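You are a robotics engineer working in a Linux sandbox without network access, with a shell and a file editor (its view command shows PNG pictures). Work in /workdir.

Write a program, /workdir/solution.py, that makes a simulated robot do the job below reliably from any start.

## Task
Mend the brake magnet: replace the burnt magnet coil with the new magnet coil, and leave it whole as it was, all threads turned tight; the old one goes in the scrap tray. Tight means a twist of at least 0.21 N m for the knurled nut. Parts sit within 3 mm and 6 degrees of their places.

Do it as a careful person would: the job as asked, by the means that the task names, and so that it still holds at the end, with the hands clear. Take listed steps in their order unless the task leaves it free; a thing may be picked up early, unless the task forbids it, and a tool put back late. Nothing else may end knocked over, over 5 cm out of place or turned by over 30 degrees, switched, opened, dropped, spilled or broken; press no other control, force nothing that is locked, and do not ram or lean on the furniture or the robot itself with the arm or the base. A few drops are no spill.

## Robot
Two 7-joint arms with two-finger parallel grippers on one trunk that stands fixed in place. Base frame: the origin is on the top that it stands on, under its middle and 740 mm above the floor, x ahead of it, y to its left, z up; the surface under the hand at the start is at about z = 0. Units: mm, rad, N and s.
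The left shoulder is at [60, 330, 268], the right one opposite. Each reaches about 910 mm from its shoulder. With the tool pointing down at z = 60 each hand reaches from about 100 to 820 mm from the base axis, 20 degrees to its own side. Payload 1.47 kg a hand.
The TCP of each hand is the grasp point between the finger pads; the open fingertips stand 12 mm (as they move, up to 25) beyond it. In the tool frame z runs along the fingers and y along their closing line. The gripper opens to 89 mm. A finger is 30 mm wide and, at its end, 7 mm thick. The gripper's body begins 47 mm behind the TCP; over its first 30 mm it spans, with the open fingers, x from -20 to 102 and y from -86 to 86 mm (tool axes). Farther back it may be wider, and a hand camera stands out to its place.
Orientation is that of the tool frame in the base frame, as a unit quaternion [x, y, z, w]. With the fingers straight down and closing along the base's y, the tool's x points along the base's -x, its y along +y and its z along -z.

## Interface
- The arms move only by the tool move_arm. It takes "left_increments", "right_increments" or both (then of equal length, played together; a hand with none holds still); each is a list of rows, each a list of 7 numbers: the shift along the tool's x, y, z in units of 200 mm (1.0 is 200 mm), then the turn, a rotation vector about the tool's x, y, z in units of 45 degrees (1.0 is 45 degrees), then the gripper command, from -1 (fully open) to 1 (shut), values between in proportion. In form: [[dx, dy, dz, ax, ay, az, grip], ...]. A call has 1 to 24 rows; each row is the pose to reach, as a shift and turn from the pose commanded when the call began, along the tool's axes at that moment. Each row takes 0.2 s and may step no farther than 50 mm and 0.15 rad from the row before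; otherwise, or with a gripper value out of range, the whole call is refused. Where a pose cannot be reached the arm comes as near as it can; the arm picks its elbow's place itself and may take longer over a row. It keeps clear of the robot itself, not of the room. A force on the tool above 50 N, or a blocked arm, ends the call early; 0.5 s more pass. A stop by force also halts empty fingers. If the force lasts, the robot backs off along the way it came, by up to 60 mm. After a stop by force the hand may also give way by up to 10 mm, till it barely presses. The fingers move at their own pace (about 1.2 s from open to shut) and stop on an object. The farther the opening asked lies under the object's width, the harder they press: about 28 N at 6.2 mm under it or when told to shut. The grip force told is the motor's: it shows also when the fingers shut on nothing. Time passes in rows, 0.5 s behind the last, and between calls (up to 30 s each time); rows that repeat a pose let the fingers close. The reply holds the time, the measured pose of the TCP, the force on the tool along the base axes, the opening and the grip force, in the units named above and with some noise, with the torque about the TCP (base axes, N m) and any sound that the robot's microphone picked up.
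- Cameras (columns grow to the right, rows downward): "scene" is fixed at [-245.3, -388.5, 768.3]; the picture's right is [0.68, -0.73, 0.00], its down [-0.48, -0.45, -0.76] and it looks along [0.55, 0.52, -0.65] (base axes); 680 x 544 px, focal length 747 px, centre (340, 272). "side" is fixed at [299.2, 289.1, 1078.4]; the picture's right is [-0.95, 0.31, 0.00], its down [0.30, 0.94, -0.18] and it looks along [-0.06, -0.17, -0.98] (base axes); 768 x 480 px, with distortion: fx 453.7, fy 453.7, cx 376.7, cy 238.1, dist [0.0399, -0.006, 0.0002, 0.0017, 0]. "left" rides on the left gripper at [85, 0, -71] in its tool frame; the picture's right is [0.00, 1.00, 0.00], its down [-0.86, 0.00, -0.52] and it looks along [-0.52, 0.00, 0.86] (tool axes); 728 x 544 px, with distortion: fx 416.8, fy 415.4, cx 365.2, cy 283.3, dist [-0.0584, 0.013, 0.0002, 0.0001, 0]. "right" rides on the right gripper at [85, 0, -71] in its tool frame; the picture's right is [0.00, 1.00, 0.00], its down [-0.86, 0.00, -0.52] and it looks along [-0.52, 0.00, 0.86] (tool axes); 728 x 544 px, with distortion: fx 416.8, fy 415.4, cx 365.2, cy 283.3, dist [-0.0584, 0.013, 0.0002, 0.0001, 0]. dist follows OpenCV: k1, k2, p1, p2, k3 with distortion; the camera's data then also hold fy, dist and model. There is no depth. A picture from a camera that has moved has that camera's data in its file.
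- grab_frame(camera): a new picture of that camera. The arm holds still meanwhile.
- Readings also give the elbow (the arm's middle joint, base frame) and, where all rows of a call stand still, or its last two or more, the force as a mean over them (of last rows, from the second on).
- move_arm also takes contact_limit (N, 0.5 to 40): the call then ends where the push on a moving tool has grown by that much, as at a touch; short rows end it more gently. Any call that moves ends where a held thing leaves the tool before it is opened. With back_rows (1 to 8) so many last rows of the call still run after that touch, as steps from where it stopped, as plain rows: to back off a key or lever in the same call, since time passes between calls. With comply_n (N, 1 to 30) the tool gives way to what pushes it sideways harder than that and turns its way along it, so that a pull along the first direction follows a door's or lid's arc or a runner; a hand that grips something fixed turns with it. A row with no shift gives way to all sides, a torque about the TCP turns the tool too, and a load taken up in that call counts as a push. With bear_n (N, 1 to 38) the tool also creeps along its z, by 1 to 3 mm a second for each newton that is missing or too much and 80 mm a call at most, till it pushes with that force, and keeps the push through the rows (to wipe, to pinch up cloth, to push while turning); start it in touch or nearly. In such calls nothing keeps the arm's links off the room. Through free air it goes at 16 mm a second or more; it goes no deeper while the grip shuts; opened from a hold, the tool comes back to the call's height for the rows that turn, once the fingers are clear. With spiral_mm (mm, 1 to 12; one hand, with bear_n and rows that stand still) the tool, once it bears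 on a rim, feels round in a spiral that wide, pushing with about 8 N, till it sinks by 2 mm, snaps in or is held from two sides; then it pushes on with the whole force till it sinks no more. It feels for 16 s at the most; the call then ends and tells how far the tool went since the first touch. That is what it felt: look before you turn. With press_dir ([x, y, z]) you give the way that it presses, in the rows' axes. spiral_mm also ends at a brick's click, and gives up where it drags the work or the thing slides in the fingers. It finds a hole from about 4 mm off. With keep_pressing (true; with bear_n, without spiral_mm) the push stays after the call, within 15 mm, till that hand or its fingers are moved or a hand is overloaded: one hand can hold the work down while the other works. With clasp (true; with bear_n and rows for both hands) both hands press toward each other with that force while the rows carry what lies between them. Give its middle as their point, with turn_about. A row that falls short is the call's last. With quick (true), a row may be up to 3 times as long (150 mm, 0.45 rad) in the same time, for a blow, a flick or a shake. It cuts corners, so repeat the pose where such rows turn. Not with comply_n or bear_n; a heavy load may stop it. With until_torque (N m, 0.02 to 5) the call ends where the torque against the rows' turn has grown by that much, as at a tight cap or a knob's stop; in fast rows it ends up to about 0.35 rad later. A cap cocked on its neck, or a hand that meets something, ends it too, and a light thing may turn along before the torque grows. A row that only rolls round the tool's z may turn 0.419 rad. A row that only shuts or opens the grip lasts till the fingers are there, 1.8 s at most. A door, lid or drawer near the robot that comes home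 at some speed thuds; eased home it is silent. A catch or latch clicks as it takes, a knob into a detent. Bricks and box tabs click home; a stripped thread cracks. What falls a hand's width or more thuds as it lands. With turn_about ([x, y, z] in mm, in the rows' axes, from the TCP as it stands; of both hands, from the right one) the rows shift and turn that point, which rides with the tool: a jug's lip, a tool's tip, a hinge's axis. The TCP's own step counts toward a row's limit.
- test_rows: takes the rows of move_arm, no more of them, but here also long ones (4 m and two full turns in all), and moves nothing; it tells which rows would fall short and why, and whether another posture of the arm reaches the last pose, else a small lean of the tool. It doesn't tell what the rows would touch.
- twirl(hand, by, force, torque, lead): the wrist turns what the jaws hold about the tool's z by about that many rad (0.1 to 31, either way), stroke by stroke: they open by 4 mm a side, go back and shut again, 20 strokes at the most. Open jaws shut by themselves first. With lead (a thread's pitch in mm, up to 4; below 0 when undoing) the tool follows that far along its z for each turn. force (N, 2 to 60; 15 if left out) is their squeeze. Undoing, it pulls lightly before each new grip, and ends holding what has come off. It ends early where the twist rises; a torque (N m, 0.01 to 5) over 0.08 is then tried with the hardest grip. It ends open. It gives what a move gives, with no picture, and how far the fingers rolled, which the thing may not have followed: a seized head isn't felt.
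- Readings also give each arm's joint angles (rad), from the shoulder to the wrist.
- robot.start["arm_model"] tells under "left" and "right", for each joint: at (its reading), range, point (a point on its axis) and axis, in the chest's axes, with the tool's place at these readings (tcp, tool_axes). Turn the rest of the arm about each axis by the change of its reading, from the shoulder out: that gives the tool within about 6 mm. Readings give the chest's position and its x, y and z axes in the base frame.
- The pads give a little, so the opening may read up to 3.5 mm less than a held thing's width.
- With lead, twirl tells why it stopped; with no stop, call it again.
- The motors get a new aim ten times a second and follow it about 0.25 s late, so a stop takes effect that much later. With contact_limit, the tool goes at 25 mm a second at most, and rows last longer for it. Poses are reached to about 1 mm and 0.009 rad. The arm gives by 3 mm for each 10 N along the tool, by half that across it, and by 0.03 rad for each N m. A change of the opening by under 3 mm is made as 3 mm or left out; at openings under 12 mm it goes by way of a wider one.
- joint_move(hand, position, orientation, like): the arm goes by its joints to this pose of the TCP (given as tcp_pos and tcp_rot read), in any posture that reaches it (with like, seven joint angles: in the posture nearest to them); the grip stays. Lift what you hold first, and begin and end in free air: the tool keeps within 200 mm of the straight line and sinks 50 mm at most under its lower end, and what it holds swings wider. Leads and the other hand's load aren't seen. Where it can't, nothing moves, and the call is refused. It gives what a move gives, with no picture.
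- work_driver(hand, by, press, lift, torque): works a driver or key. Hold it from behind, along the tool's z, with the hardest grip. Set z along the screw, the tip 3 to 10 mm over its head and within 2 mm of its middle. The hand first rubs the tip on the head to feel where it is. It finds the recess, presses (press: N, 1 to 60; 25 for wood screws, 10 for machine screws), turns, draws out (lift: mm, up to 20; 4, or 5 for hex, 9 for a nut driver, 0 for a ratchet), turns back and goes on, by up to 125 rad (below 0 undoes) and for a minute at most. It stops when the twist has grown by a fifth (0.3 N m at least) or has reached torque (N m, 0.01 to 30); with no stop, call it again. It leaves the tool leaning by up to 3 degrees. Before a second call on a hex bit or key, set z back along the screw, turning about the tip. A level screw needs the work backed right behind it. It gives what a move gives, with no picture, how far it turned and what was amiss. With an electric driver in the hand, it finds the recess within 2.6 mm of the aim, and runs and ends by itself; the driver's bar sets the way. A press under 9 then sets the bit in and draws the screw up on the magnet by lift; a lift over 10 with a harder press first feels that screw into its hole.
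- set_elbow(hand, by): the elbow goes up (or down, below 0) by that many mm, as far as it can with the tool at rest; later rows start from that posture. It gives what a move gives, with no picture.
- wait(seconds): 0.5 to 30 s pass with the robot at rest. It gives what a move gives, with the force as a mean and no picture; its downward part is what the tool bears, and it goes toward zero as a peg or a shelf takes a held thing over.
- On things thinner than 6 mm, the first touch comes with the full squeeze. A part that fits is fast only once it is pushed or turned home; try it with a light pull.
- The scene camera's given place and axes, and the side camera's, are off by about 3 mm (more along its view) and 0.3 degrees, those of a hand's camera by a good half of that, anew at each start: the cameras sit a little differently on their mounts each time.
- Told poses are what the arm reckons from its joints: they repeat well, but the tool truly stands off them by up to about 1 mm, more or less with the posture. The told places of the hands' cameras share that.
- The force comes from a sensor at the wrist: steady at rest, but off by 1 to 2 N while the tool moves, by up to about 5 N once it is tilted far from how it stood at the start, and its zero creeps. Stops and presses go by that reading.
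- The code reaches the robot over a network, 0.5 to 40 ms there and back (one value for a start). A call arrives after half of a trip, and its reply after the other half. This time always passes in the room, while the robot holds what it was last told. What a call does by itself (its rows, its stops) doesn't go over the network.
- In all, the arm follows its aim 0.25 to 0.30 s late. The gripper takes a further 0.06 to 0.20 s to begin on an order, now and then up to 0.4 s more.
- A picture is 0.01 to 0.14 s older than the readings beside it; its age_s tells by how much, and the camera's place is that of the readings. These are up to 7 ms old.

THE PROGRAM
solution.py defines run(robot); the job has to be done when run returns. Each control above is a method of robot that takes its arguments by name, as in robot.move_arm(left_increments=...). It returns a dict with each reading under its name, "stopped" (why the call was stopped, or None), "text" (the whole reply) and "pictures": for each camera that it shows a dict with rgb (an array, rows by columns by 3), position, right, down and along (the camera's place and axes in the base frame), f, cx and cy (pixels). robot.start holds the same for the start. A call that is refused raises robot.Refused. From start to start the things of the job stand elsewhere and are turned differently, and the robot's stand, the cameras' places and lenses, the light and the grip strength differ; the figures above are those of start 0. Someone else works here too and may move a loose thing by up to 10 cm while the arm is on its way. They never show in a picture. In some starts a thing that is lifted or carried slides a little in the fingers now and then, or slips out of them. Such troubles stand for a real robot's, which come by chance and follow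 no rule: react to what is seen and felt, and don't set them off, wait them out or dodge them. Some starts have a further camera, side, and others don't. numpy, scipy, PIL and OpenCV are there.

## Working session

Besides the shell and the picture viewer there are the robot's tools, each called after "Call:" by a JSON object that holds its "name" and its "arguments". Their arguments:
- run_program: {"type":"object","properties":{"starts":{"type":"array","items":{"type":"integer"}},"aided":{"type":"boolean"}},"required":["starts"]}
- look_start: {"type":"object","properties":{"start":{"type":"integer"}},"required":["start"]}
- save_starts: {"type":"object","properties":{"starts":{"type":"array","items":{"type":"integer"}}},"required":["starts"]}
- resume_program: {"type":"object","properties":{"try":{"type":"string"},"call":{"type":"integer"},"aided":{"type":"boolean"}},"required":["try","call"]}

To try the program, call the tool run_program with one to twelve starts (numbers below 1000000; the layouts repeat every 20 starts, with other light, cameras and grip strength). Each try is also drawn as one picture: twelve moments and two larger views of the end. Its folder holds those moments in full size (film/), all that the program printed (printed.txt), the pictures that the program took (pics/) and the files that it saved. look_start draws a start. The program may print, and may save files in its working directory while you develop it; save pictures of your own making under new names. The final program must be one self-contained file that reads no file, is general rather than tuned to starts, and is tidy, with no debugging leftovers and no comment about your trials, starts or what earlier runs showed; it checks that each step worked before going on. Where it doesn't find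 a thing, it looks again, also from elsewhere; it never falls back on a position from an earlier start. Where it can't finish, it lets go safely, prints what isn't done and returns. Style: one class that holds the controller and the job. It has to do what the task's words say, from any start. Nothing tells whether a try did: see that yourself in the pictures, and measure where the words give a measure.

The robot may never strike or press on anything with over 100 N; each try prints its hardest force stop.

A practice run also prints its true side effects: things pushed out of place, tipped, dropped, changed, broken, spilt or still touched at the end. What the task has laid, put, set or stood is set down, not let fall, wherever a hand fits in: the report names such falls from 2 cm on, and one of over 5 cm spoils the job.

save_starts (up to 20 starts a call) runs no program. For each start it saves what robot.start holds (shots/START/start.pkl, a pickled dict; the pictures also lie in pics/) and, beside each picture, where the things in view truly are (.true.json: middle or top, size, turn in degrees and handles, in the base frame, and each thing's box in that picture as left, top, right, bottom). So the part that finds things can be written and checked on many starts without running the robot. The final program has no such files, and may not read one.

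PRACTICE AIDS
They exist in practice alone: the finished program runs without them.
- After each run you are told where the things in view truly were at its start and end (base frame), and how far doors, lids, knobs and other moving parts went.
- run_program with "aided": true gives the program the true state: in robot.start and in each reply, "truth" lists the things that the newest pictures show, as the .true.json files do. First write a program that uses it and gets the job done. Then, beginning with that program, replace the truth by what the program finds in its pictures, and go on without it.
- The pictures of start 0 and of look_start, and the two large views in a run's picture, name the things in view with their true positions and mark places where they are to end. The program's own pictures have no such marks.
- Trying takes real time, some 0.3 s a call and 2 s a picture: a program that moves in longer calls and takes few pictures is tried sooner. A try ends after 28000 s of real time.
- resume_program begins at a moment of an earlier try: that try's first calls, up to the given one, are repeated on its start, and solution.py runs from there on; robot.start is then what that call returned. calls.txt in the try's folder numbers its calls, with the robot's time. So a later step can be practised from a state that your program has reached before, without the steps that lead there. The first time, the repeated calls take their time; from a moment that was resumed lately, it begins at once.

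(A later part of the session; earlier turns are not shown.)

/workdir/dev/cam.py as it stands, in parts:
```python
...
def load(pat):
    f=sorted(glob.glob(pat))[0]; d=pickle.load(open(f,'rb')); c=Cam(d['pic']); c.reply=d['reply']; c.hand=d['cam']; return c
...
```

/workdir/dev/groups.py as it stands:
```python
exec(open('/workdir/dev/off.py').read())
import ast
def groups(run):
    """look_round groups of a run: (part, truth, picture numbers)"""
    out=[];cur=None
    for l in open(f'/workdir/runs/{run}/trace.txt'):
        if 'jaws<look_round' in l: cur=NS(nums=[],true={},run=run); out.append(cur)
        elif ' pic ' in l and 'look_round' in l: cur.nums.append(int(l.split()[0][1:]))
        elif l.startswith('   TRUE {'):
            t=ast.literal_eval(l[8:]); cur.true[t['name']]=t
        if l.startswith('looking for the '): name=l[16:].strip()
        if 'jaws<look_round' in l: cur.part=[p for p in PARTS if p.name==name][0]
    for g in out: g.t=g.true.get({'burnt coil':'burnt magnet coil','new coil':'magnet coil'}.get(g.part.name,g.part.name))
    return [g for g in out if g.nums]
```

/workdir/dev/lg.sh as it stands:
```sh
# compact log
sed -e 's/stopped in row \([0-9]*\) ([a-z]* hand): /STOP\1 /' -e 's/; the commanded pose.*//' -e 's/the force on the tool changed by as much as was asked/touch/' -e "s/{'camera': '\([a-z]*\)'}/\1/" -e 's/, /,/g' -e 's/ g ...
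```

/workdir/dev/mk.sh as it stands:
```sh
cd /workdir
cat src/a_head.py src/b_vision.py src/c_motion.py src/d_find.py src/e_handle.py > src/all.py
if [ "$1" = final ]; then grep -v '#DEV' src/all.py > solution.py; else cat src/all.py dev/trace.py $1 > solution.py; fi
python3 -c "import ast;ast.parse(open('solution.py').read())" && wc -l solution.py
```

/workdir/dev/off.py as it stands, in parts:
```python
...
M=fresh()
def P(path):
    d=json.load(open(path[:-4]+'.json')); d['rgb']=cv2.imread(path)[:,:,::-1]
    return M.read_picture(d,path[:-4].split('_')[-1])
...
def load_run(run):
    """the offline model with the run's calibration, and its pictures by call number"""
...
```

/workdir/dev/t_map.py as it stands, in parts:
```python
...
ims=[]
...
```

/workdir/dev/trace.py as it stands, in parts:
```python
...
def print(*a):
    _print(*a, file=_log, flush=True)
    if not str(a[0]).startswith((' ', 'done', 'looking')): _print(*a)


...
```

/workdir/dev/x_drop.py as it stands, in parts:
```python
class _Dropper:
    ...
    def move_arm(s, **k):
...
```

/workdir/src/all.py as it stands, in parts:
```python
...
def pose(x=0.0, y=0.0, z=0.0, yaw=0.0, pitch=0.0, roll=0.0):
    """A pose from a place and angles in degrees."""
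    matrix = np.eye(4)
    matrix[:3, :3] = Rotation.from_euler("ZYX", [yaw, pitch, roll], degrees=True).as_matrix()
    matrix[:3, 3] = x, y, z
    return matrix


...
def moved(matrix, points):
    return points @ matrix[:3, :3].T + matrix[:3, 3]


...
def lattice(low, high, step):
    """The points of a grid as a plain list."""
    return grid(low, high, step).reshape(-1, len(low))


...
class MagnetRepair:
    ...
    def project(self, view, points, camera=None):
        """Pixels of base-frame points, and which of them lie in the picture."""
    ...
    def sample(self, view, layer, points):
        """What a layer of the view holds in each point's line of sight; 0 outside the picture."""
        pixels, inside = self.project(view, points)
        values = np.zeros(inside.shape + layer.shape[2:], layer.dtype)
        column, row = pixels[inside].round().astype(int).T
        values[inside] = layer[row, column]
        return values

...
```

```bash
cd /workdir; sh dev/lg.sh runs/035_start22 175 | grep -v -e ' test ' -e candidate -e '  level' | awk '/SET \[ 380. -130.    8/{f=1} f' | grep -v 'look_from' | uniq | head -75
```

```text
SET [ 380. -130.    8.] [0. 0. 1.]
   grip right [ 0.    0.   19.06  3.14  0.    0.  ] 34.0 True 0.4887427356302333
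  .119 216s r jaws<approach<pick<fetch n1 p=[381.4,-133.7,170.0] yaw=120.7 t=2 F=[0.0,-0.2,0.1] Tz=0.0 w=47.5 q3=0.0
  .120 217s r travel<approach<pick<fetch n1 p=[380.1,-129.9,170.1] yaw=120.1 t=0 F=[0.0,0.0,0.4] Tz=0.0 w=47.5 q3=0.0
  .121 pic right picture<approach<pick<fetch
   likeness [0.94 0.35 0.57 0.35]
   grip right [ 13.78  -0.   -23.86  -0.    -0.52  -0.  ] 34.0 False 30.505519418202333
  .123 219s r jaws<approach<pick<fetch n1 p=[380.0,-129.9,170.1] yaw=120.1 t=0 F=[0.0,-0.3,0.3] Tz=0.01 w=47.5 q3=0.0
  .124 222s r travel<approach<pick<fetch n11 p=[334.2,-53.9,161.3] yaw=120.8 t=30 F=[-0.2,-0.4,0.4] Tz=-0.02 w=47.5 q3=0.4
  .125 pic right picture<approach<pick<fetch
   likeness [0.93 0.35 0.53 0.35]
  .126 223s r travel<approach<pick<fetch n1 p=[335.6,-54.2,161.6] yaw=120.8 t=30 F=[-0.1,-0.4,0.3] Tz=-0.03 w=47.5 q3=0.4
  .127 230s r slide<pick<fetch<bring_over_stud n24 p=[372.0,-116.5,36.9] yaw=120.8 t=30 F=[-0.1,-0.1,0.3] Tz=-0.04 w=47.5 q3=0.3
  .128 231s r slide<pick<fetch<bring_over_stud n1 p=[373.4,-119.3,32.9] yaw=120.8 t=30 F=[0.0,-0.4,0.4] Tz=-0.04 w=47.5 q3=0.3
  .129 232s r jaws<pick<fetch<bring_over_stud n1 p=[373.1,-119.6,32.4] yaw=120.8 t=30 F=[-1.3,-1.2,1.3] Tz=-0.17 w=33.8 q3=0.3
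  .131 235s r slide<lift<pick<fetch n12 p=[373.1,-118.8,170.5] yaw=120.8 t=30 F=[-0.1,-0.5,-4.1] Tz=-0.02 w=33.8 q3=0.3
  .133 239s r travel<set_down<set_down<park n19 p=[380.2,-154.8,124.0] yaw=90.1 t=60 F=[0.0,0.2,-3.3] Tz=0.01 w=33.8 q3=-0.5
  .134 240s r travel<set_down<set_down<park n1 p=[380.3,-154.8,124.1] yaw=90.0 t=60 F=[0.1,0.3,-3.4] Tz=0.03 w=33.8 q3=-0.5
  .135 242s r slide<lower<set_down<set_down n9 p=[380.6,-154.3,83.6] yaw=90.1 t=60 F=[-0.1,0.3,-3.3] Tz=-0.01 w=33.8 q3=-0.5
  .136 245s r slide<lower<set_down<set_down n14 p=[380.4,-154.1,67.8] yaw=90.1 t=60 F=[-0.2,-0.2,-2.5] Tz=-0.02 w=33.8 q3=-0.5 STOP11 touch
  .137 246s r jaws<let_go<set_down<set_down n1 p=[380.4,-154.1,67.8] yaw=90.0 t=60 F=[0.0,0.1,1.1] Tz=0.02 w=47.5 q3=-0.5
  .138 248s r slide<let_go<set_down<set_down n7 p=[379.8,-284.8,143.4] yaw=90.0 t=60 F=[-0.3,0.3,1.1] Tz=-0.03 w=47.5 q3=-0.7
SET [ 380. -130.   56.] [ 0.  1. -0.]
looking for the keeper bar
  .139 250s r jaws<look_round<search<locate n1 p=[379.6,-284.0,142.3] yaw=89.9 t=60 F=[0.0,0.4,0.8] Tz=0.01 w=88.9 q3=-0.7
   TRUE {'name': 'keeper bar','centre': [381.0,-130.0,56.0],'yaw': 90.0,'tilt': 90,'foot_top_z': [0.0,112.0]}
   likeness [0.33 0.35 0.31 0.35]
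   likeness [0.3  0.35 0.2  0.35]
   likeness [0.46 0.35 0.42 0.35]
   likeness [ 0.15  0.09  0.28 -0.06]
   likeness [-0.09  0.17 -0.13  0.27]
   likeness [-0.11 -0.09  0.07 -0.32]
   likeness [ 0.88 -0.29  0.52 -0.22]
   found [ 380.71 -129.13   56.79] [0.02 1.   0.01] 0.5701862356049127
   grip right [28.   -0.    0.   -1.21 -1.21  1.21] 16.0 False 7.436165309326052
  .161 303s r jaws<approach<pick<fetch n1 p=[347.0,-192.0,229.5] yaw=242.1 t=0 F=[0.3,0.1,0.1] Tz=-0.01 w=30.2 q3=0.5
  .162 304s r travel<approach<pick<fetch n0 p=[347.1,-192.1,229.9] yaw=242.1 t=0 F=[0.2,0.0,0.2] Tz=0.0 w=30.2 q3=0.3 right hand out of reach,approached as far as the arm can:
  .163 308s r travel<approach<pick<fetch n16 p=[381.5,-129.9,170.1] yaw=-1.5 t=0 F=[0.1,-0.1,0.2] Tz=-0.01 w=30.2 q3=0.1
  .164 312s r slide<pick<fetch<bring_over_stud n15 p=[380.6,-129.8,84.5] yaw=-1.6 t=0 F=[0.2,-0.2,0.4] Tz=0.0 w=30.2 q3=0.2
  .165 313s r jaws<pick<fetch<bring_over_stud n1 p=[380.5,-129.7,84.6] yaw=-1.4 t=0 F=[0.0,-1.2,0.8] Tz=0.0 w=15.8 q3=0.2
  .167 316s r slide<lift<pick<fetch n8 p=[380.1,-129.8,169.8] yaw=-1.4 t=0 F=[0.0,-0.1,-4.0] Tz=0.0 w=15.8 q3=0.2
  .169 319s r travel<set_down<set_down<park n15 p=[368.4,-150.9,106.8] yaw=-29.9 t=57 F=[0.0,0.0,-3.7] Tz=-0.03 w=15.8 q3=-0.8
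  .170 320s r travel<set_down<set_down<park n1 p=[368.3,-150.8,106.6] yaw=-29.8 t=57 F=[0.0,0.1,-3.8] Tz=-0.03 w=15.8 q3=-0.8
  .171 323s r slide<lower<set_down<set_down n9 p=[368.2,-149.7,67.8] yaw=-30.1 t=58 F=[-0.3,0.1,-2.2] Tz=-0.01 w=15.8 q3=-0.8 STOP9 touch
  .172 324s r slide<lower<set_down<set_down n14 p=[368.3,-150.4,67.3] yaw=-29.7 t=58 F=[-0.3,0.2,-1.9] Tz=-0.03 w=15.8 q3=-0.8 STOP3 touch
  .173 325s r slide<set_down<set_down<park n4 p=[367.9,-150.2,106.8] yaw=-29.9 t=58 F=[0.1,0.2,-3.6] Tz=-0.03 w=15.8 q3=-0.7
SET [ 380.   -130.     36.95] [0.27 0.47 0.84]
  .175 327s r travel<set_down<set_down<park n7 p=[388.1,-170.3,106.5] yaw=-30.1 t=57 F=[0.1,0.2,-3.7] Tz=-0.04 w=15.8 q3=-1.0
  .176 328s r travel<set_down<set_down<park n1 p=[388.0,-170.2,106.5] yaw=-30.1 t=57 F=[-0.1,0.2,-3.5] Tz=-0.04 w=15.8 q3=-1.0
  .177 331s r slide<lower<set_down<set_down n9 p=[388.8,-170.1,68.2] yaw=-30.1 t=58 F=[0.2,0.3,-2.6] Tz=-0.03 w=15.8 q3=-1.0 STOP9 touch
  .178 332s r slide<lower<set_down<set_down n1 p=[387.8,-170.2,67.6] yaw=-30.1 t=58 F=[0.4,0.4,-1.9] Tz=-0.05 w=15.8 q3=-1.0 STOP1 touch
  .179 333s r slide<lower<set_down<set_down n14 p=[387.8,-170.4,67.6] yaw=-30.1 t=58 F=[0.1,0.3,-2.4] Tz=-0.07 w=15.8 q3=-1.0 STOP2 touch
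  .180 334s r slide<set_down<set_down<park n4 p=[387.8,-170.1,106.3] yaw=-30.0 t=57 F=[0.0,0.2,-3.8] Tz=-0.05 w=15.8 q3=-0.9
SET [ 400.   -150.     36.95] [0.27 0.47 0.84]
  .182 336s r travel<set_down<set_down<park n7 p=[408.4,-150.4,106.6] yaw=-29.9 t=57 F=[0.0,0.2,-3.6] Tz=-0.03 w=15.8 q3=-1.0
  .183 337s r travel<set_down<set_down<park n1 p=[408.1,-150.3,106.7] yaw=-29.9 t=57 F=[0.1,0.3,-3.5] Tz=-0.03 w=15.8 q3=-1.0
  .184 340s r slide<lower<set_down<set_down n9 p=[408.3,-149.4,68.3] yaw=-30.0 t=58 F=[0.1,0.8,-2.4] Tz=-0.02 w=15.8 q3=-1.0 STOP9 touch
  .185 341s r slide<lower<set_down<set_down n1 p=[407.9,-150.5,67.2] yaw=-29.8 t=58 F=[0.4,0.6,-2.0] Tz=-0.04 w=15.8 q3=-1.0 STOP1 touch
  .186 342s r slide<lower<set_down<set_down n14 p=[407.9,-150.4,67.4] yaw=-29.8 t=58 F=[0.4,0.6,-2.2] Tz=-0.05 w=15.8 q3=-1.0 STOP2 touch
  .187 343s r slide<set_down<set_down<park n4 p=[407.8,-150.3,106.8] yaw=-29.6 t=57 F=[0.2,0.2,-3.9] Tz=-0.01 w=15.8 q3=-1.0
SET [ 420.   -130.     36.95] [0.27 0.47 0.84]
  .189 346s r travel<set_down<set_down<park n8 p=[367.8,-190.5,106.2] yaw=-29.7 t=58 F=[0.2,0.4,-3.7] Tz=-0.02 w=15.8 q3=-1.1
  .190 346s r travel<set_down<set_down<park n1 p=[367.9,-190.4,106.3] yaw=-29.7 t=58 F=[0.1,0.2,-3.7] Tz=-0.02 w=15.8 q3=-1.1
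  .191 349s r slide<lower<set_down<set_down n9 p=[368.3,-189.8,68.0] yaw=-29.7 t=58 F=[0.1,0.8,-2.9] Tz=-0.02 w=15.8 q3=-1.4 STOP9 touch
  .192 350s r slide<lower<set_down<set_down n1 p=[368.3,-189.9,68.0] yaw=-29.8 t=58 F=[0.0,0.6,-2.2] Tz=-0.03 w=15.8 q3=-1.4 STOP1 touch
  .193 351s r slide<lower<set_down<set_down n15 p=[368.2,-190.1,68.0] yaw=-29.8 t=58 F=[0.0,0.6,-2.6] Tz=-0.05 w=15.8 q3=-1.4 STOP2 touch
  .194 352s r slide<set_down<set_down<park n4 p=[368.2,-190.4,106.6] yaw=-29.8 t=57 F=[0.0,0.4,-3.7] Tz=-0.04 w=15.8 q3=-1.1
SET [ 380.   -170.     36.95] [0.27 0.47 0.84]
  .202 355s r travel<set_down<set_down<park n7 p=[389.0,-210.7,106.6] yaw=-30.2 t=57 F=[0.0,0.4,-3.6] Tz=-0.05 w=15.8 q3=-1.1
  .203 356s r travel<set_down<set_down<park n1 p=[388.3,-210.3,106.5] yaw=-30.5 t=57 F=[0.1,0.2,-3.7] Tz=-0.02 w=15.8 q3=-1.0
  .204 359s r slide<lower<set_down<set_down n9 p=[388.4,-209.9,68.2] yaw=-30.3 t=58 F=[0.1,0.6,-2.3] Tz=-0.04 w=15.8 q3=-1.3 STOP9 touch
  .205 360s r slide<lower<set_down<set_down n1 p=[387.9,-210.4,67.7] yaw=-30.2 t=58 F=[0.5,0.9,-2.5] Tz=-0.05 w=15.8 q3=-1.3 STOP1 touch
  .206 361s r slide<lower<set_down<set_down n14 p=[387.9,-210.6,67.8] yaw=-30.1 t=58 F=[0.2,0.3,-2.3] Tz=-0.01 w=15.8 q3=-1.3 STOP2 touch
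  .207 362s r slide<set_down<set_down<park n4 p=[388.2,-210.1,106.4] yaw=-30.1 t=57 F=[0.1,0.0,-4.0] Tz=-0.03 w=15.8 q3=-1.1
SET [ 400.   -190.     36.95] [0.27 0.47 0.84]
```

```bash
cd /workdir; sh dev/lg.sh runs/035_start24 175 | grep -v -e ' test ' -e candidate -e '  level' | awk '/SET \[270/{f=1} f' | grep -v 'look_from' | uniq | head -100
```

```text
SET [270. 100.   8.] [0. 0. 1.]
   grip right [ 0.    0.   19.06  3.14  0.    0.  ] 34.0 True 0.14465016097702738
  .122 231s r jaws<approach<pick<fetch n1 p=[269.7,99.5,170.1] yaw=90.2 t=1 F=[-0.3,0.3,-0.3] Tz=-0.01 w=47.7 q3=0.1
  .123 231s r travel<approach<pick<fetch n1 p=[269.5,99.7,170.1] yaw=90.2 t=0 F=[-0.3,0.1,-0.2] Tz=-0.01 w=47.7 q3=0.1
  .124 pic right picture<approach<pick<fetch
   likeness [0.92 0.35 0.51 0.35]
   grip right [ 13.78  -0.   -23.86  -0.    -0.52  -0.  ] 34.0 False 29.794895490636197
  .126 233s r jaws<approach<pick<fetch n1 p=[269.7,99.6,170.1] yaw=90.2 t=0 F=[-0.1,-0.1,-0.3] Tz=-0.01 w=47.7 q3=0.1
  .128 235s r travel<approach<pick<fetch n6 p=[270.6,188.5,162.0] yaw=89.8 t=30 F=[-0.2,-0.2,0.0] Tz=0.01 w=47.7 q3=0.1
  .129 pic right picture<approach<pick<fetch
   likeness [0.89 0.35 0.53 0.35]
  .130 237s r travel<approach<pick<fetch n1 p=[269.5,189.3,162.0] yaw=89.6 t=30 F=[0.0,0.2,-0.1] Tz=-0.01 w=47.7 q3=0.1
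  .131 243s r slide<pick<fetch<bring_over_stud n24 p=[270.0,119.4,42.3] yaw=90.2 t=30 F=[-0.3,0.1,-0.1] Tz=0.01 w=47.7 q3=0.0
  .132 244s r slide<pick<fetch<bring_over_stud n2 p=[270.1,113.3,31.5] yaw=90.1 t=30 F=[-0.1,0.4,-0.3] Tz=0.01 w=47.7 q3=0.0
  .133 245s r jaws<pick<fetch<bring_over_stud n1 p=[270.0,113.4,31.5] yaw=90.1 t=30 F=[-0.4,0.8,-0.2] Tz=0.06 w=34.0 q3=0.0
  .135 248s r slide<lift<pick<fetch n12 p=[269.8,112.9,170.2] yaw=90.2 t=30 F=[-0.4,0.2,-4.6] Tz=0.02 w=34.0 q3=0.1
  .137 253s r travel<set_down<set_down<park n20 p=[260.1,98.4,170.0] yaw=33.2 t=56 F=[-0.2,-0.4,-4.3] Tz=-0.01 w=34.0 q3=0.6
  .138 254s r travel<set_down<set_down<park n3 p=[259.0,98.1,124.5] yaw=30.1 t=60 F=[-0.6,0.2,-4.9] Tz=-0.09 w=34.0 q3=0.6
  .139 255s r travel<set_down<set_down<park n1 p=[260.4,98.2,124.4] yaw=30.2 t=60 F=[-0.1,0.1,-4.4] Tz=-0.04 w=34.0 q3=0.6
  .140 257s r slide<lower<set_down<set_down n9 p=[259.9,98.7,83.0] yaw=30.1 t=60 F=[0.0,0.4,-4.5] Tz=-0.07 w=34.0 q3=0.5
  .141 260s r slide<lower<set_down<set_down n14 p=[259.7,99.0,68.1] yaw=30.1 t=60 F=[-0.3,0.3,-3.9] Tz=-0.06 w=34.0 q3=0.5 STOP11 touch
  .142 261s r jaws<let_go<set_down<set_down n1 p=[260.3,98.3,68.2] yaw=30.1 t=60 F=[0.0,0.2,-0.4] Tz=-0.05 w=47.7 q3=0.5
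  .143 263s r slide<let_go<set_down<set_down n7 p=[147.6,32.6,142.3] yaw=30.2 t=60 F=[0.0,0.3,-0.3] Tz=-0.07 w=47.7 q3=0.7
SET [280. 110.  56.] [ 0.87  0.5  -0.  ]
looking for the keeper bar
  .144 264s r jaws<look_round<search<locate n1 p=[147.5,32.9,142.3] yaw=29.9 t=60 F=[0.0,0.3,-0.3] Tz=-0.07 w=88.4 q3=0.7
   TRUE {'name': 'keeper bar','centre': [280.0,111.0,56.0],'yaw': 13.0,'tilt': 90,'foot_top_z': [0.0,112.0]}
   likeness [0.37 0.35 0.28 0.35]
   likeness [ 0.77 -0.41  0.41 -0.31]
   found [280.22 109.78  56.  ] [0.87 0.5  0.  ] 0.5814834909321983
   grip right [18.41 -0.    4.93 -0.   -1.83 -0.  ] 34.0 False 7.210131901847651
  .168 313s r jaws<approach<pick<fetch n1 p=[221.8,71.1,229.5] yaw=213.6 t=0 F=[-0.1,0.2,0.0] Tz=-0.01 w=48.5 q3=0.0
  .169 317s r travel<approach<pick<fetch n20 p=[278.8,110.5,274.7] yaw=86.3 t=10 F=[-0.4,0.1,0.2] Tz=0.01 w=48.5 q3=-0.0
  .170 320s r travel<approach<pick<fetch n9 p=[306.5,124.2,239.7] yaw=29.9 t=15 F=[-0.1,0.5,-0.5] Tz=0.01 w=48.5 q3=-0.1
  .171 323s r slide<travel<approach<pick n12 p=[306.7,124.9,204.5] yaw=30.1 t=15 F=[0.0,0.2,0.1] Tz=0.01 w=48.5 q3=-0.1
  .172 324s r travel<approach<pick<fetch n1 p=[306.8,125.1,170.6] yaw=30.0 t=15 F=[-0.1,0.1,0.5] Tz=0.01 w=48.5 q3=-0.1
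  .173 328s r slide<pick<fetch<bring_over_stud n17 p=[284.2,112.1,74.1] yaw=29.6 t=15 F=[-0.3,0.2,0.1] Tz=0.02 w=48.5 q3=-0.1
  .174 330s r jaws<pick<fetch<bring_over_stud n1 p=[283.9,112.6,74.2] yaw=29.4 t=15 F=[-1.4,2.4,0.7] Tz=0.01 w=34.0 q3=-0.1
  .176 332s r slide<lift<pick<fetch n8 p=[284.0,112.1,169.6] yaw=29.6 t=15 F=[-0.1,0.1,-4.7] Tz=0.0 w=34.0 q3=-0.1
  .178 335s r travel<set_down<set_down<park n14 p=[265.9,102.1,88.1] yaw=30.1 t=59 F=[-0.1,-0.1,-4.7] Tz=-0.02 w=34.0 q3=0.1
  .179 336s r travel<set_down<set_down<park n1 p=[266.2,101.7,87.9] yaw=30.1 t=59 F=[-0.1,0.0,-4.7] Tz=-0.04 w=34.0 q3=0.1
  .180 338s r slide<lower<set_down<set_down n9 p=[265.9,101.2,47.0] yaw=29.9 t=59 F=[-0.2,-0.1,-4.6] Tz=-0.05 w=34.0 q3=0.1
  .181 341s r slide<lower<set_down<set_down n13 p=[266.2,101.6,32.1] yaw=29.9 t=59 F=[-0.1,0.2,-4.7] Tz=-0.06 w=34.0 q3=0.1 STOP10 touch
  .182 342s r jaws<let_go<set_down<set_down n1 p=[266.2,101.6,32.1] yaw=29.9 t=59 F=[0.1,0.2,-0.2] Tz=-0.04 w=47.7 q3=0.1
  .183 344s r slide<let_go<set_down<set_down n6 p=[154.5,37.6,110.3] yaw=30.1 t=59 F=[-0.1,0.3,-0.4] Tz=-0.07 w=47.7 q3=0.3
SET [280.   110.    23.42] [0.24 0.14 0.96]
looking for the keeper bar
  .184 345s r jaws<look_round<search<locate n1 p=[154.5,37.9,110.1] yaw=30.1 t=59 F=[-0.1,0.0,-0.2] Tz=-0.04 w=88.8 q3=0.3
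   TRUE {'name': 'keeper bar','centre': [277.0,108.0,8.0],'yaw': 30.0,'tilt': 180,'foot_top_z': [0.0,16.0]}
   likeness [-0.12  0.35 -0.27  0.35]
   found [277.26 107.5    7.99] [ 0.  0. -1.] 0.8060472792818894
   grip right [-13.78   0.   -23.86   0.81  -0.     3.03] 34.0 False 30.46297502154541
  .207 370s r jaws<approach<pick<fetch n1 p=[221.3,71.5,229.9] yaw=213.2 t=0 F=[-0.4,0.1,-0.2] Tz=-0.01 w=48.5 q3=0.1
  .208 372s r travel<approach<pick<fetch n6 p=[199.3,63.4,161.9] yaw=209.8 t=30 F=[-0.1,0.3,-0.3] Tz=-0.04 w=48.1 q3=0.3
  .209 pic right picture<approach<pick<fetch
   likeness [-0.01  0.35 -0.14  0.35]
  .210 373s r travel<approach<pick<fetch n1 p=[201.9,63.5,161.9] yaw=209.9 t=30 F=[-0.3,0.1,-0.3] Tz=-0.04 w=48.1 q3=0.3
  .211 380s r slide<pick<fetch<bring_over_stud n24 p=[263.3,99.6,37.2] yaw=209.8 t=30 F=[0.0,0.0,0.0] Tz=-0.01 w=48.1 q3=0.3
  .212 380s r slide<pick<fetch<bring_over_stud n1 p=[266.5,101.2,31.5] yaw=209.9 t=30 F=[-0.3,0.2,-0.2] Tz=-0.04 w=48.1 q3=0.2
  .213 382s r jaws<pick<fetch<bring_over_stud n1 p=[266.4,100.9,31.9] yaw=209.5 t=30 F=[1.0,1.5,-0.3] Tz=0.01 w=34.0 q3=0.2
  .215 385s r slide<lift<pick<fetch n12 p=[266.2,99.9,169.2] yaw=209.5 t=30 F=[-0.2,0.0,-4.5] Tz=-0.02 w=34.0 q3=0.3
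  .221 390s r travel<set_down<set_down<park n20 p=[282.6,97.9,179.4] yaw=131.4 t=29 F=[-0.3,0.2,-4.4] Tz=-0.02 w=34.0 q3=0.2
  .222 393s r travel<set_down<set_down<park n12 p=[290.4,96.4,124.1] yaw=90.1 t=60 F=[-0.3,-0.3,-4.5] Tz=-0.05 w=34.0 q3=0.2
  .223 394s r travel<set_down<set_down<park n1 p=[290.3,96.3,124.4] yaw=90.1 t=60 F=[-0.1,0.0,-4.6] Tz=-0.04 w=34.0 q3=0.2
  .224 396s r slide<lower<set_down<set_down n9 p=[290.5,96.0,83.6] yaw=90.0 t=60 F=[-0.1,0.1,-4.5] Tz=-0.04 w=34.0 q3=0.2
  .225 398s r slide<lower<set_down<set_down n13 p=[290.0,96.4,69.0] yaw=90.0 t=60 F=[0.0,0.1,-3.9] Tz=-0.04 w=34.0 q3=0.2 STOP10 touch
  .226 400s r jaws<let_go<set_down<set_down n1 p=[290.0,96.4,68.9] yaw=90.0 t=60 F=[0.1,0.2,-0.2] Tz=-0.01 w=47.7 q3=0.2
  .227 402s r slide<let_go<set_down<set_down n7 p=[289.8,-33.8,143.0] yaw=89.9 t=60 F=[0.2,0.1,-0.4] Tz=0.01 w=47.7 q3=0.1
SET [290. 120.  56.] [ 0.  1. -0.]
looking for the keeper bar
  .228 403s r jaws<look_round<search<locate n1 p=[290.0,-33.7,143.1] yaw=90.1 t=60 F=[-0.2,0.1,-0.2] Tz=-0.04 w=88.4 q3=0.1
   TRUE {'name': 'keeper bar','centre': [289.0,120.0,56.0],'yaw': 69.0,'tilt': 90,'foot_top_z': [0.0,112.0]}
   likeness [ 0.14  0.35 -0.14  0.35]
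   likeness [-0.24  0.64 -0.2   0.28]
   found [289.42 118.67  55.62] [ 0.01  1.   -0.01] 0.4644374444383966
   grip right [18.41 -0.    4.93 -0.   -1.83 -0.  ] 34.0 False 7.185205246529434
  .256 458s r jaws<approach<pick<fetch n1 p=[293.6,50.0,229.7] yaw=-87.2 t=0 F=[-0.4,0.0,-0.1] Tz=-0.01 w=48.5 q3=0.1
  .257 463s r travel<approach<pick<fetch n20 p=[293.1,122.6,264.8] yaw=42.0 t=11 F=[-0.6,-0.1,-0.4] Tz=0.0 w=48.5 q3=0.1
  .258 465s r travel<approach<pick<fetch n10 p=[289.9,149.6,169.7] yaw=89.7 t=16 F=[-0.4,0.2,0.2] Tz=0.01 w=48.5 q3=0.2
  .259 470s r slide<pick<fetch<bring_over_stud n17 p=[289.7,123.6,74.0] yaw=89.7 t=15 F=[-0.4,-0.1,0.1] Tz=0.01 w=48.5 q3=0.2
  .260 471s r jaws<pick<fetch<bring_over_stud n1 p=[289.3,124.0,74.3] yaw=89.7 t=15 F=[1.1,0.1,0.2] Tz=0.01 w=34.0 q3=0.2
  .262 474s r slide<lift<pick<fetch n9 p=[289.3,123.7,170.3] yaw=89.8 t=15 F=[-0.4,0.1,-4.7] Tz=0.01 w=34.0 q3=0.2
  .265 478s r travel<set_down<set_down<park n20 p=[275.9,120.5,170.4] yaw=11.9 t=49 F=[0.0,-0.2,-4.9] Tz=-0.01 w=34.0 q3=0.4
  .266 480s r travel<set_down<set_down<park n6 p=[273.9,120.8,88.6] yaw=0.1 t=59 F=[-0.4,0.2,-4.5] Tz=-0.05 w=34.0 q3=0.4
  .267 481s r travel<set_down<set_down<park n1 p=[273.4,119.9,88.8] yaw=0.1 t=59 F=[-0.5,0.1,-4.8] Tz=-0.05 w=34.0 q3=0.4
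  .268 483s r slide<lower<set_down<set_down n9 p=[273.8,120.4,48.2] yaw=0.1 t=59 F=[-0.5,0.0,-4.5] Tz=-0.02 w=34.0 q3=0.3
  .269 485s r slide<lower<set_down<set_down n14 p=[273.6,120.4,37.1] yaw=0.2 t=59 F=[0.5,-1.1,-3.5] Tz=0.09 w=34.0 q3=0.3 STOP8 touch
  .270 486s r slide<lower<set_down<set_down n8 p=[274.1,120.2,36.1] yaw=0.2 t=59 F=[1.7,-1.1,-2.8] Tz=0.06 w=34.0 q3=0.3 STOP3 touch
  .271 487s r slide<lower<set_down<set_down n8 p=[274.0,120.4,36.2] yaw=0.2 t=59 F=[1.1,-0.4,-3.7] Tz=0.01 w=34.0 q3=0.3 STOP2 touch
  .272 488s r jaws<let_go<set_down<set_down n1 p=[273.7,120.2,36.6] yaw=-0.1 t=59 F=[0.6,0.1,0.3] Tz=-0.07 w=47.7 q3=0.3
  .273 490s r slide<let_go<set_down<set_down n7 p=[145.4,119.4,114.6] yaw=-0.3 t=59 F=[-0.4,-0.1,-0.6] Tz=-0.02 w=47.7 q3=0.5
SET [290.   120.    23.42] [ 0.28 -0.    0.96]
looking for the keeper bar
  .274 492s r jaws<look_round<search<locate n1 p=[145.3,119.7,114.5] yaw=-0.3 t=59 F=[-0.6,0.2,-0.5] Tz=-0.06 w=88.4 q3=0.5
   TRUE {'name': 'keeper bar','centre': [285.0,122.0,8.0],'yaw': 0.0,'tilt': 0,'foot_top_z': [0.0,16.0]}
   likeness [0.51 0.35 0.91 0.35]
   found [285.59 120.49   7.98] [-0. -0.  1.] 0.8900631927396457
   grip right [-0.   -0.   19.06  0.    3.14  0.  ] 34.0 True 0.3538792254114645
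  .305 529s r jaws<approach<pick<fetch n1 p=[231.1,82.2,229.9] yaw=212.8 t=0 F=[-0.4,0.1,-0.3] Tz=-0.01 w=48.5 q3=0.6
  .306 530s r travel<approach<pick<fetch n0 p=[231.1,82.1,229.9] yaw=212.8 t=0 F=[-0.5,0.0,-0.5] Tz=-0.01 w=48.5 q3=0.6 right hand out of reach,approached as far as the arm ca
```

```bash
cd /workdir; ls runs/035_start22/film; sh dev/lg.sh runs/035_start22 200 | grep -v -e ' test ' -e candidate -e '  level' -e likeness | awk '/SET \[ 480/{f=1} f' | grep -v 'look_from' | uniq | grep -B9 -A1 -e 'slipped' -e 'met something' | head -50
```

```text
00_0s.png
01_34s.png
02_84s.png
03_119s.png
04_169s.png
05_239s.png
06_319s.png
07_443s.png
08_635s.png
09_835s.png
10_951s.png
11_1064s.png
SET [ 480.   -150.     36.95] [ 0.47 -0.27  0.84]
  .265 420s r travel<set_down<set_down<park n8 p=[459.8,-177.1,110.6] yaw=239.5 t=59 F=[-0.8,1.4,5.2] Tz=0.03 w=18.4 q3=2.6
  .266 420s r travel<set_down<set_down<park n1 p=[460.0,-177.1,107.3] yaw=239.7 t=57 F=[-1.5,1.3,7.2] Tz=0.05 w=18.4 q3=2.6
  .267 421s r travel<set_down<set_down<park n1 p=[460.0,-177.2,107.0] yaw=240.2 t=58 F=[-1.2,1.4,6.8] Tz=0.0 w=18.4 q3=2.6
  .268 422s r slide<lower<set_down<set_down n9 p=[459.8,-177.2,105.5] yaw=240.0 t=58 F=[0.0,-0.5,0.1] Tz=-0.06 w=0.0 q3=2.6 STOP3 touch
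trying again: the keeper bar slipped out of the fingers
  .269 424s r jaws<stand_clear n1 p=[460.2,-177.3,104.8] yaw=240.0 t=58 F=[0.1,-0.3,0.1] Tz=-0.07 w=14.0 q3=2.6
--
  .468 827s r jaws<look_round<search<locate n1 p=[529.9,-258.0,195.0] yaw=99.4 t=14 F=[-0.6,-0.2,0.1] Tz=-0.01 w=88.9 q3=-0.9
   TRUE {'name': 'keeper bar','centre': [558.0,-203.0,54.0],'yaw': 8.0,'tilt': 114,'foot_top_z': [0.0,108.0]}
   found [ 550.15 -360.35   17.74] [0.99 0.16 0.02] 0.3647909259451077
   grip right [-14.   -24.25  -0.     0.52   1.93   1.93] 16.0 False 11.94976688661607
  .491 878s r jaws<approach<pick<fetch n1 p=[481.1,-359.3,229.7] yaw=210.7 t=0 F=[-0.8,-0.1,0.0] Tz=-0.01 w=29.9 q3=-0.5
  .492 878s r travel<approach<pick<fetch n0 p=[481.1,-359.3,229.7] yaw=210.7 t=0 F=[-0.8,0.1,0.1] Tz=-0.02 w=29.9 q3=-0.5 right hand out of reach,approached as far as the arm can: row 1
  .493 883s r travel<approach<pick<fetch n20 p=[509.0,-322.8,287.7] yaw=-28.4 t=14 F=[-0.8,-0.2,0.5] Tz=-0.01 w=29.9 q3=-0.7
  .494 888s r travel<approach<pick<fetch n20 p=[534.3,-279.0,248.5] yaw=99.3 t=29 F=[-0.7,-0.7,0.3] Tz=0.01 w=29.9 q3=-0.4
  .495 889s r travel<approach<pick<fetch n2 p=[534.0,-278.6,191.2] yaw=99.0 t=29 F=[-1.2,0.0,3.0] Tz=0.0 w=29.9 q3=-0.4 STOP2 the force on the tool passed its limit at 50 N (the readings are from afte
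trying again: the hand met something
  .496 890s r jaws<stand_clear n1 p=[534.1,-278.7,190.5] yaw=99.1 t=29 F=[-0.6,-0.4,0.0] Tz=0.0 w=43.9 q3=-0.4
```

View /workdir/runs/035_start22/film.png

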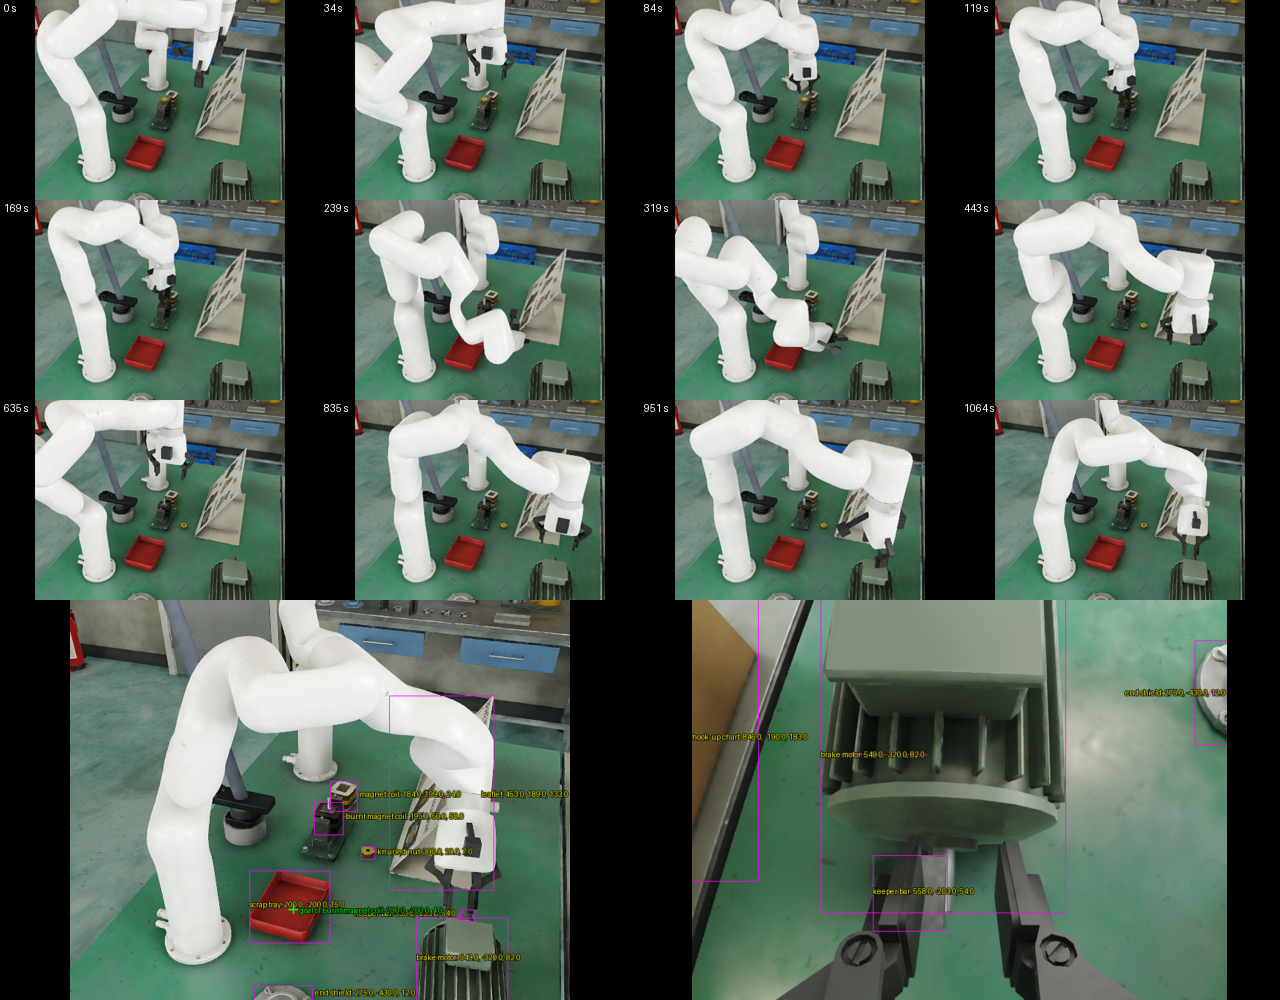

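```bash
cd /workdir; sed -n '168,174p' runs/035_start22/calls.txt | cut -c1-150; cat > dev/x_probe.py <<'E'

def run(robot):
    np.set_printoptions(precision=2, suppress=True, linewidth=200)
    r = robot.wait(seconds=0.5)
    _print({k: r[k] for k in r if k.startswith('right_')})
    r = robot.move_arm(right_increments=[[0, 0, 0, 0, 0, 0, 1]] * 2)
    R = Rotation.from_quat(r['right_tcp_rot']).as_matrix()
    for dz in (-3, 8):
        r = robot.move_arm(right_increments=[[*(R.T @ (0, 0, dz / 200)).tolist(), 0, 0, 0, 1]] * 3)
        _print(r['right_tcp_pos'], r['right_contact_force'], r['right_wrist_torque'])
        p = robot.grab_frame(camera='right'); _print([t for t in p['truth'] if 'bar' in t['name']])
    robot.grab_frame(camera='scene')
E
sh dev/mk.sh dev/x_probe.py
```

```text
168 315.7 s test_rows
169 319.2 s move_arm
170 320.0 s move_arm
171 322.8 s move_arm
172 323.8 s move_arm
173 325.2 s move_arm
174 325.3 s test_rows
1541 solution.py
```

Call:
{"name": "resume_program", "arguments": {"try": "035_start22", "call": 172, "aided": true}}

```text
start 22: the program ran to its end; ended at 328 s after 7 calls; force stops 0; side effects: brake keeper is still touched; picture: runs/036_start22/film.png
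truly, at the start (base frame, mm): magnet coil middle [184.0, 199.0, 24.0], turned 171.0 degrees; keeper bar middle [195.0, 50.0, 94.0], turned -90.0 degrees; knurled nut middle [195.0, 50.0, 109.0], turned -90.0 degrees; burnt magnet coil middle [195.0, 50.0, 58.0], turned -90.0 degrees; scrap tray top [200.0, -200.0, 4.0], turned -90.0 degrees; leaflet middle [452.0, 187.0, 133.0], turned -89.0 degrees; scrap tray middle [200.0, -200.0, 15.0], turned -90.0 degrees; brake motor middle [549.0, -320.0, 82.0], turned -82.0 degrees
truly, at the end (base frame, mm): magnet coil middle [184.0, 199.0, 24.0], turned 171.0 degrees; keeper bar middle [389.0, -104.0, 40.0], turned 60.0 degrees; knurled nut middle [300.0, 20.0, 7.0], turned 40.0 degrees; burnt magnet coil middle [195.0, 50.0, 58.0], turned -90.0 degrees; scrap tray top [200.0, -200.0, 4.0], turned -90.0 degrees; scrap tray middle [200.0, -200.0, 15.0], turned -90.0 degrees; brake motor middle [549.0, -320.0, 82.0], turned -82.0 degrees; end shield middle [275.0, -430.0, 12.0], turned 4.0 degrees; leaflet middle [452.0, 187.0, 133.0], turned -89.0 degrees
{'right_tcp_pos': [368.2, -150.4, 67.6], 'right_tcp_rot': [0.846, -0.225, 0.126, -0.467], 'right_contact_force': [0.1, 0.5, -2.7], 'right_mean force': [0.08, 0.46, -2.37], 'right_wrist_torque': [-0.05, -0.02, -0.05], 'right_width': 15.8, 'right_grasp_force': 27.9, 'right_joint angles': [1.0, -0.094, -0.801, 2.901, 2.115, 0.773, -1.309], 'right_elbow': [96.1, -342.9, 562.9]}
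[368.2, -150.9, 66.5] [-2.1, -1.7, 2.9] [0.23, -0.13, 0.03]
[{'name': 'keeper bar', 'centre': [390.0, -104.0, 35.0], 'size': [112.0, 34.0, 16.0], 'yaw': 60.0, 'tilt': 149, 'foot_top_z': [0.0, 71.0]}]
[368.1, -150.8, 71.8] [-0.1, 0.3, -3.5] [-0.18, 0.05, -0.07]
[{'name': 'keeper bar', 'centre': [389.0, -104.0, 40.0], 'size': [112.0, 34.0, 16.0], 'yaw': 60.0, 'tilt': 148, 'foot_top_z': [3.0, 76.0]}]
```

```bash
cd /workdir; cat dev/t_map.py; cat > dev/t_motor.py <<'E'
exec(open('/workdir/dev/groups.py').read())
run=sys.argv[1]; idx=load_run(run)
c=np.array(eval(sys.argv[2]),float); ims=[]
for n,(p,w) in idx.items():
    v=P(p); u,ins=M.project(v,c)
    if ins and len(ims)<int(sys.argv[4]) and n>=int(sys.argv[3]):
        im=v.image.astype(np.uint8)[:,:,::-1].copy(); im2=im.copy(); im2[v.colours['table']]=(255,0,255)
        ims.append(np.vstack([cv2.resize(x,(400,300)) for x in (im,im2)])); print(n,w)
ims+=[ims[0]*0]*(-len(ims)%4)
cv2.imwrite('/workdir/view/m.png',np.vstack([np.hstack(ims[k:k+4]) for k in range(0,len(ims),4)]))
E
python3 dev/t_motor.py 035_start22 '(549,-300,82)' 0 8
```

```text
exec(open('/workdir/dev/off.py').read())
run=sys.argv[1]; upto=int(sys.argv[2]); idx=load_run(run)
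tr={}
for f in glob.glob(f'/workdir/shots/{int(run.split("start")[1])%20}/pics/*.true.json'):
    for t in json.load(open(f))['things']:
        if 'centre' in t: tr[t['name']]=t
M.where[TRAY.name]=pose(5,-250,15)@M.magnet; M.where[NEW.name]=pose(*tr['magnet coil']['centre'],tr['magnet coil']['yaw'])
t0=time.time()
for n,(p,_) in idx.items():
    if n<upto: M.map_room(P(p))
print(time.time()-t0)
ims=[]
for z in (45,105,155,205,245,265):
    k=(z-5)//10
    im=np.zeros((81,145,3),np.uint8); im[M.open_air[:,:,k]]=(0,110,0); im[M.strange[:,:,k]]=(0,0,255)
    im=cv2.resize(im[::-1,::-1],None,fx=5,fy=5,interpolation=0)
    uv=lambda p:(int((720-p[1])/2+2.5),int((800-p[0])/2+2.5))
    for nm in ('leaflet','brake motor'):
        t=tr[nm]; c=moved(pose(*t['centre'],t['yaw']),np.array([(1,1,0),(1,-1,0),(-1,-1,0),(-1,1,0)])*np.array(t['size'])/2)
        cv2.polylines(im,[np.array([uv(p) for p in c])],True,(255,255,255),1)
    cv2.putText(im,str(z),(110,380),0,0.7,(255,255,255),2); ims.append(im[60:,100:-100])
cv2.imwrite('/workdir/view/m.png',np.vstack([np.hstack(ims[:3]),np.hstack(ims[3:])]))
9 picture<survey<find_everything
17 picture<survey<find_everything
32 picture<survey<find_everything
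33 picture<survey<find_everything
34 picture<survey<find_everything
121 picture<approach<pick<fetch
125 picture<approach<pick<fetch
147 picture<look_from<look_round<search
```

View /workdir/view/m.png

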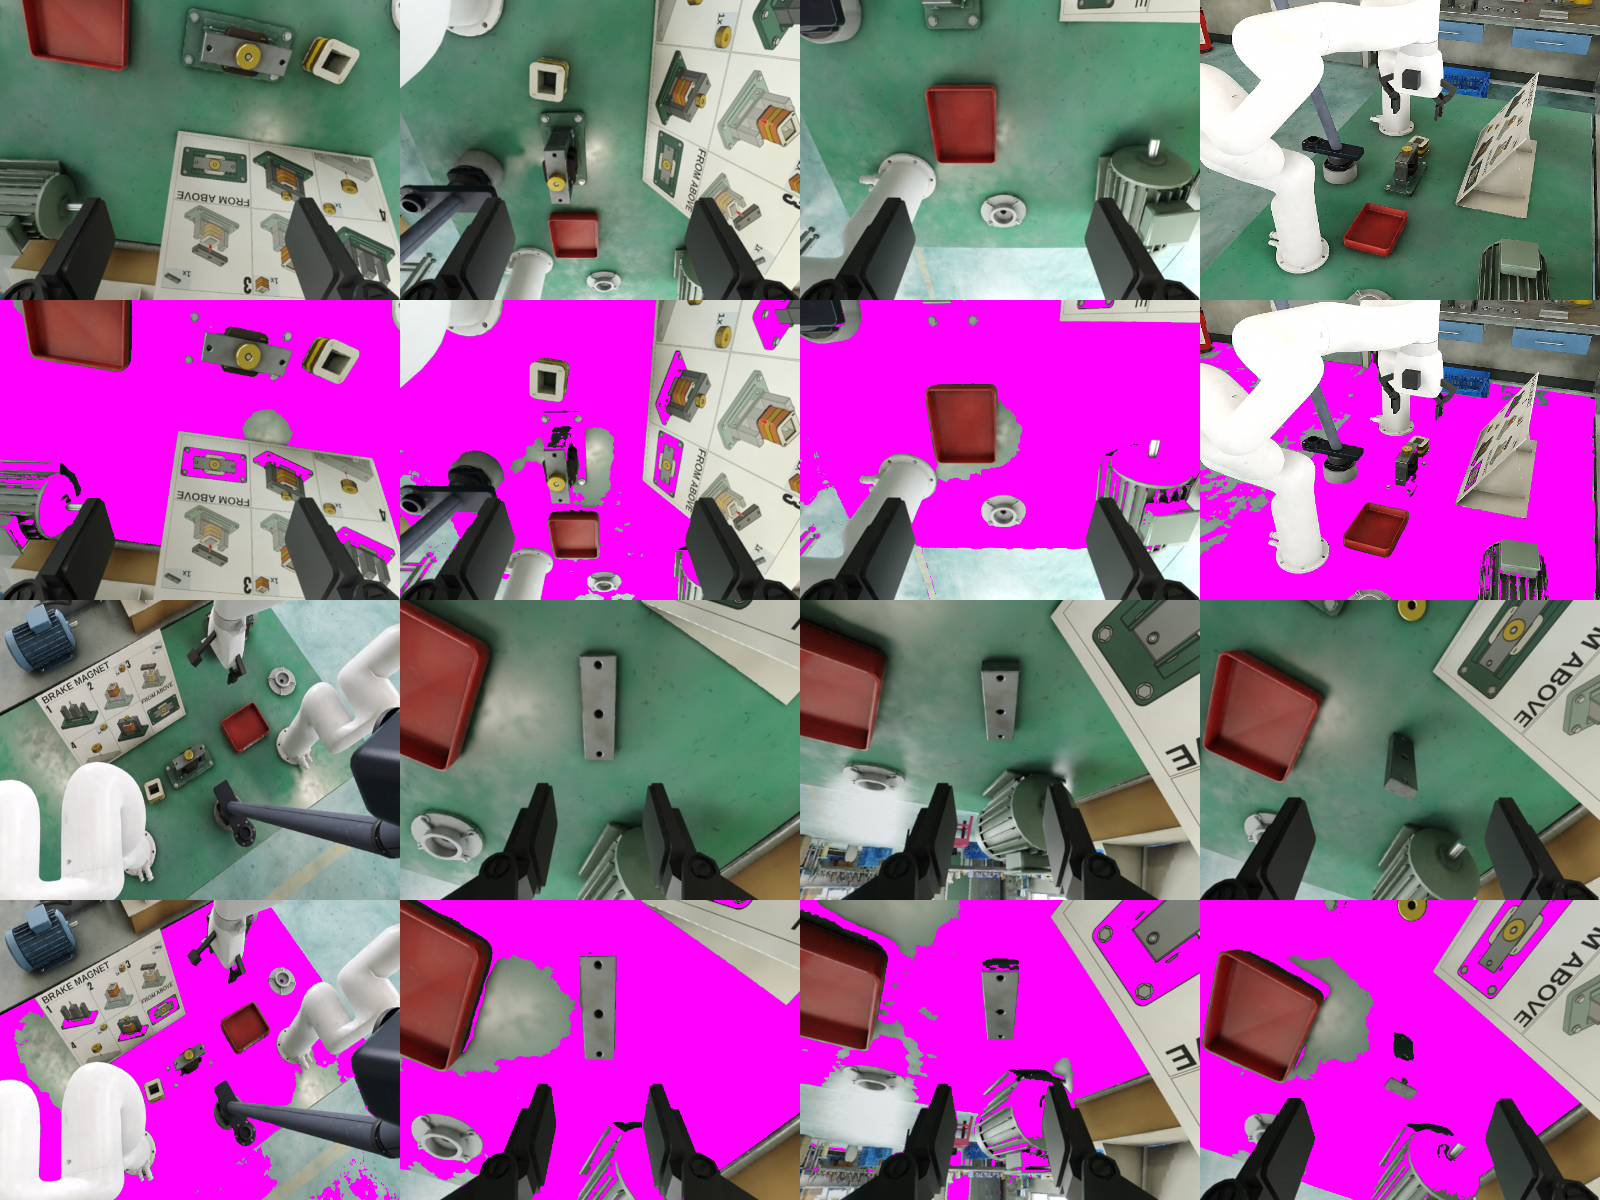

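```bash
cd /workdir; cat > dev/t_hue.py <<'E'
exec(open('/workdir/dev/groups.py').read())
tiles=[]
for run in sys.argv[1:]:
    idx=load_run(run); tr={}
    for f in glob.glob(f'/workdir/shots/{int(run.split("start")[1])%20}/pics/*.true.json'):
        for t in json.load(open(f))['things']:
            if 'centre' in t: tr[t['name']]=t
    t=tr['brake motor']; W=pose(*t['centre'],t['yaw']); h=np.array(t['size'])/2
    if not tiles: print(t)
    mot=moved(W,lattice((-h[0]*.6,-45,-55),(h[0]*.6,45,35),4))
    c=M.magnet[:3,3]; tab=lattice((c[0]+70,-330,0),(c[0]+150,-60,0),3)
    im=np.zeros((300,300,3),np.float32)
    for n,(p,w) in idx.items():
        if 'survey' not in w or not p.endswith('right.png'): continue
        v=P(p); T=v.colours['table']; cw=np.dstack([v.tones@(-1,1,0),v.tones@(0,1,-1)])
        for pts,ch in ((mot,2),(tab,1)):
            s=M.sample(v,cw,pts)[M.sample(v,T,pts)]
            i=np.clip((s*300).astype(int),0,299); np.add.at(im[...,ch],(299-i[:,1],i[:,0]),1)
    im=np.clip(np.log1p(im)*80,0,255).astype(np.uint8); cv2.line(im,(0,299),(299,0),(255,255,255),1); cv2.putText(im,run,(5,20),0,.5,(255,255,255)); tiles.append(im)
tiles+=[tiles[0]*0]*(-len(tiles)%5)
cv2.imwrite('/workdir/view/m.png',np.vstack([np.hstack(tiles[k:k+5]) for k in range(0,len(tiles),5)]))
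E
python3 dev/t_hue.py 033_start22 033_start24 033_start28 033_start31 033_start33 033_start39 034_start40 034_start45 034_start47 027_start15 027_start2 026_start14 026_start15 026_start16 025_start10
```

```text
{'name': 'brake motor', 'centre': [549.0, -320.0, 82.0], 'size': [253.0, 137.0, 163.0], 'yaw': -82.0, 'tilt': 0, 'foot_top_z': [0.0, 163.0], 'box': [-24, 258, 38, 389]}
```

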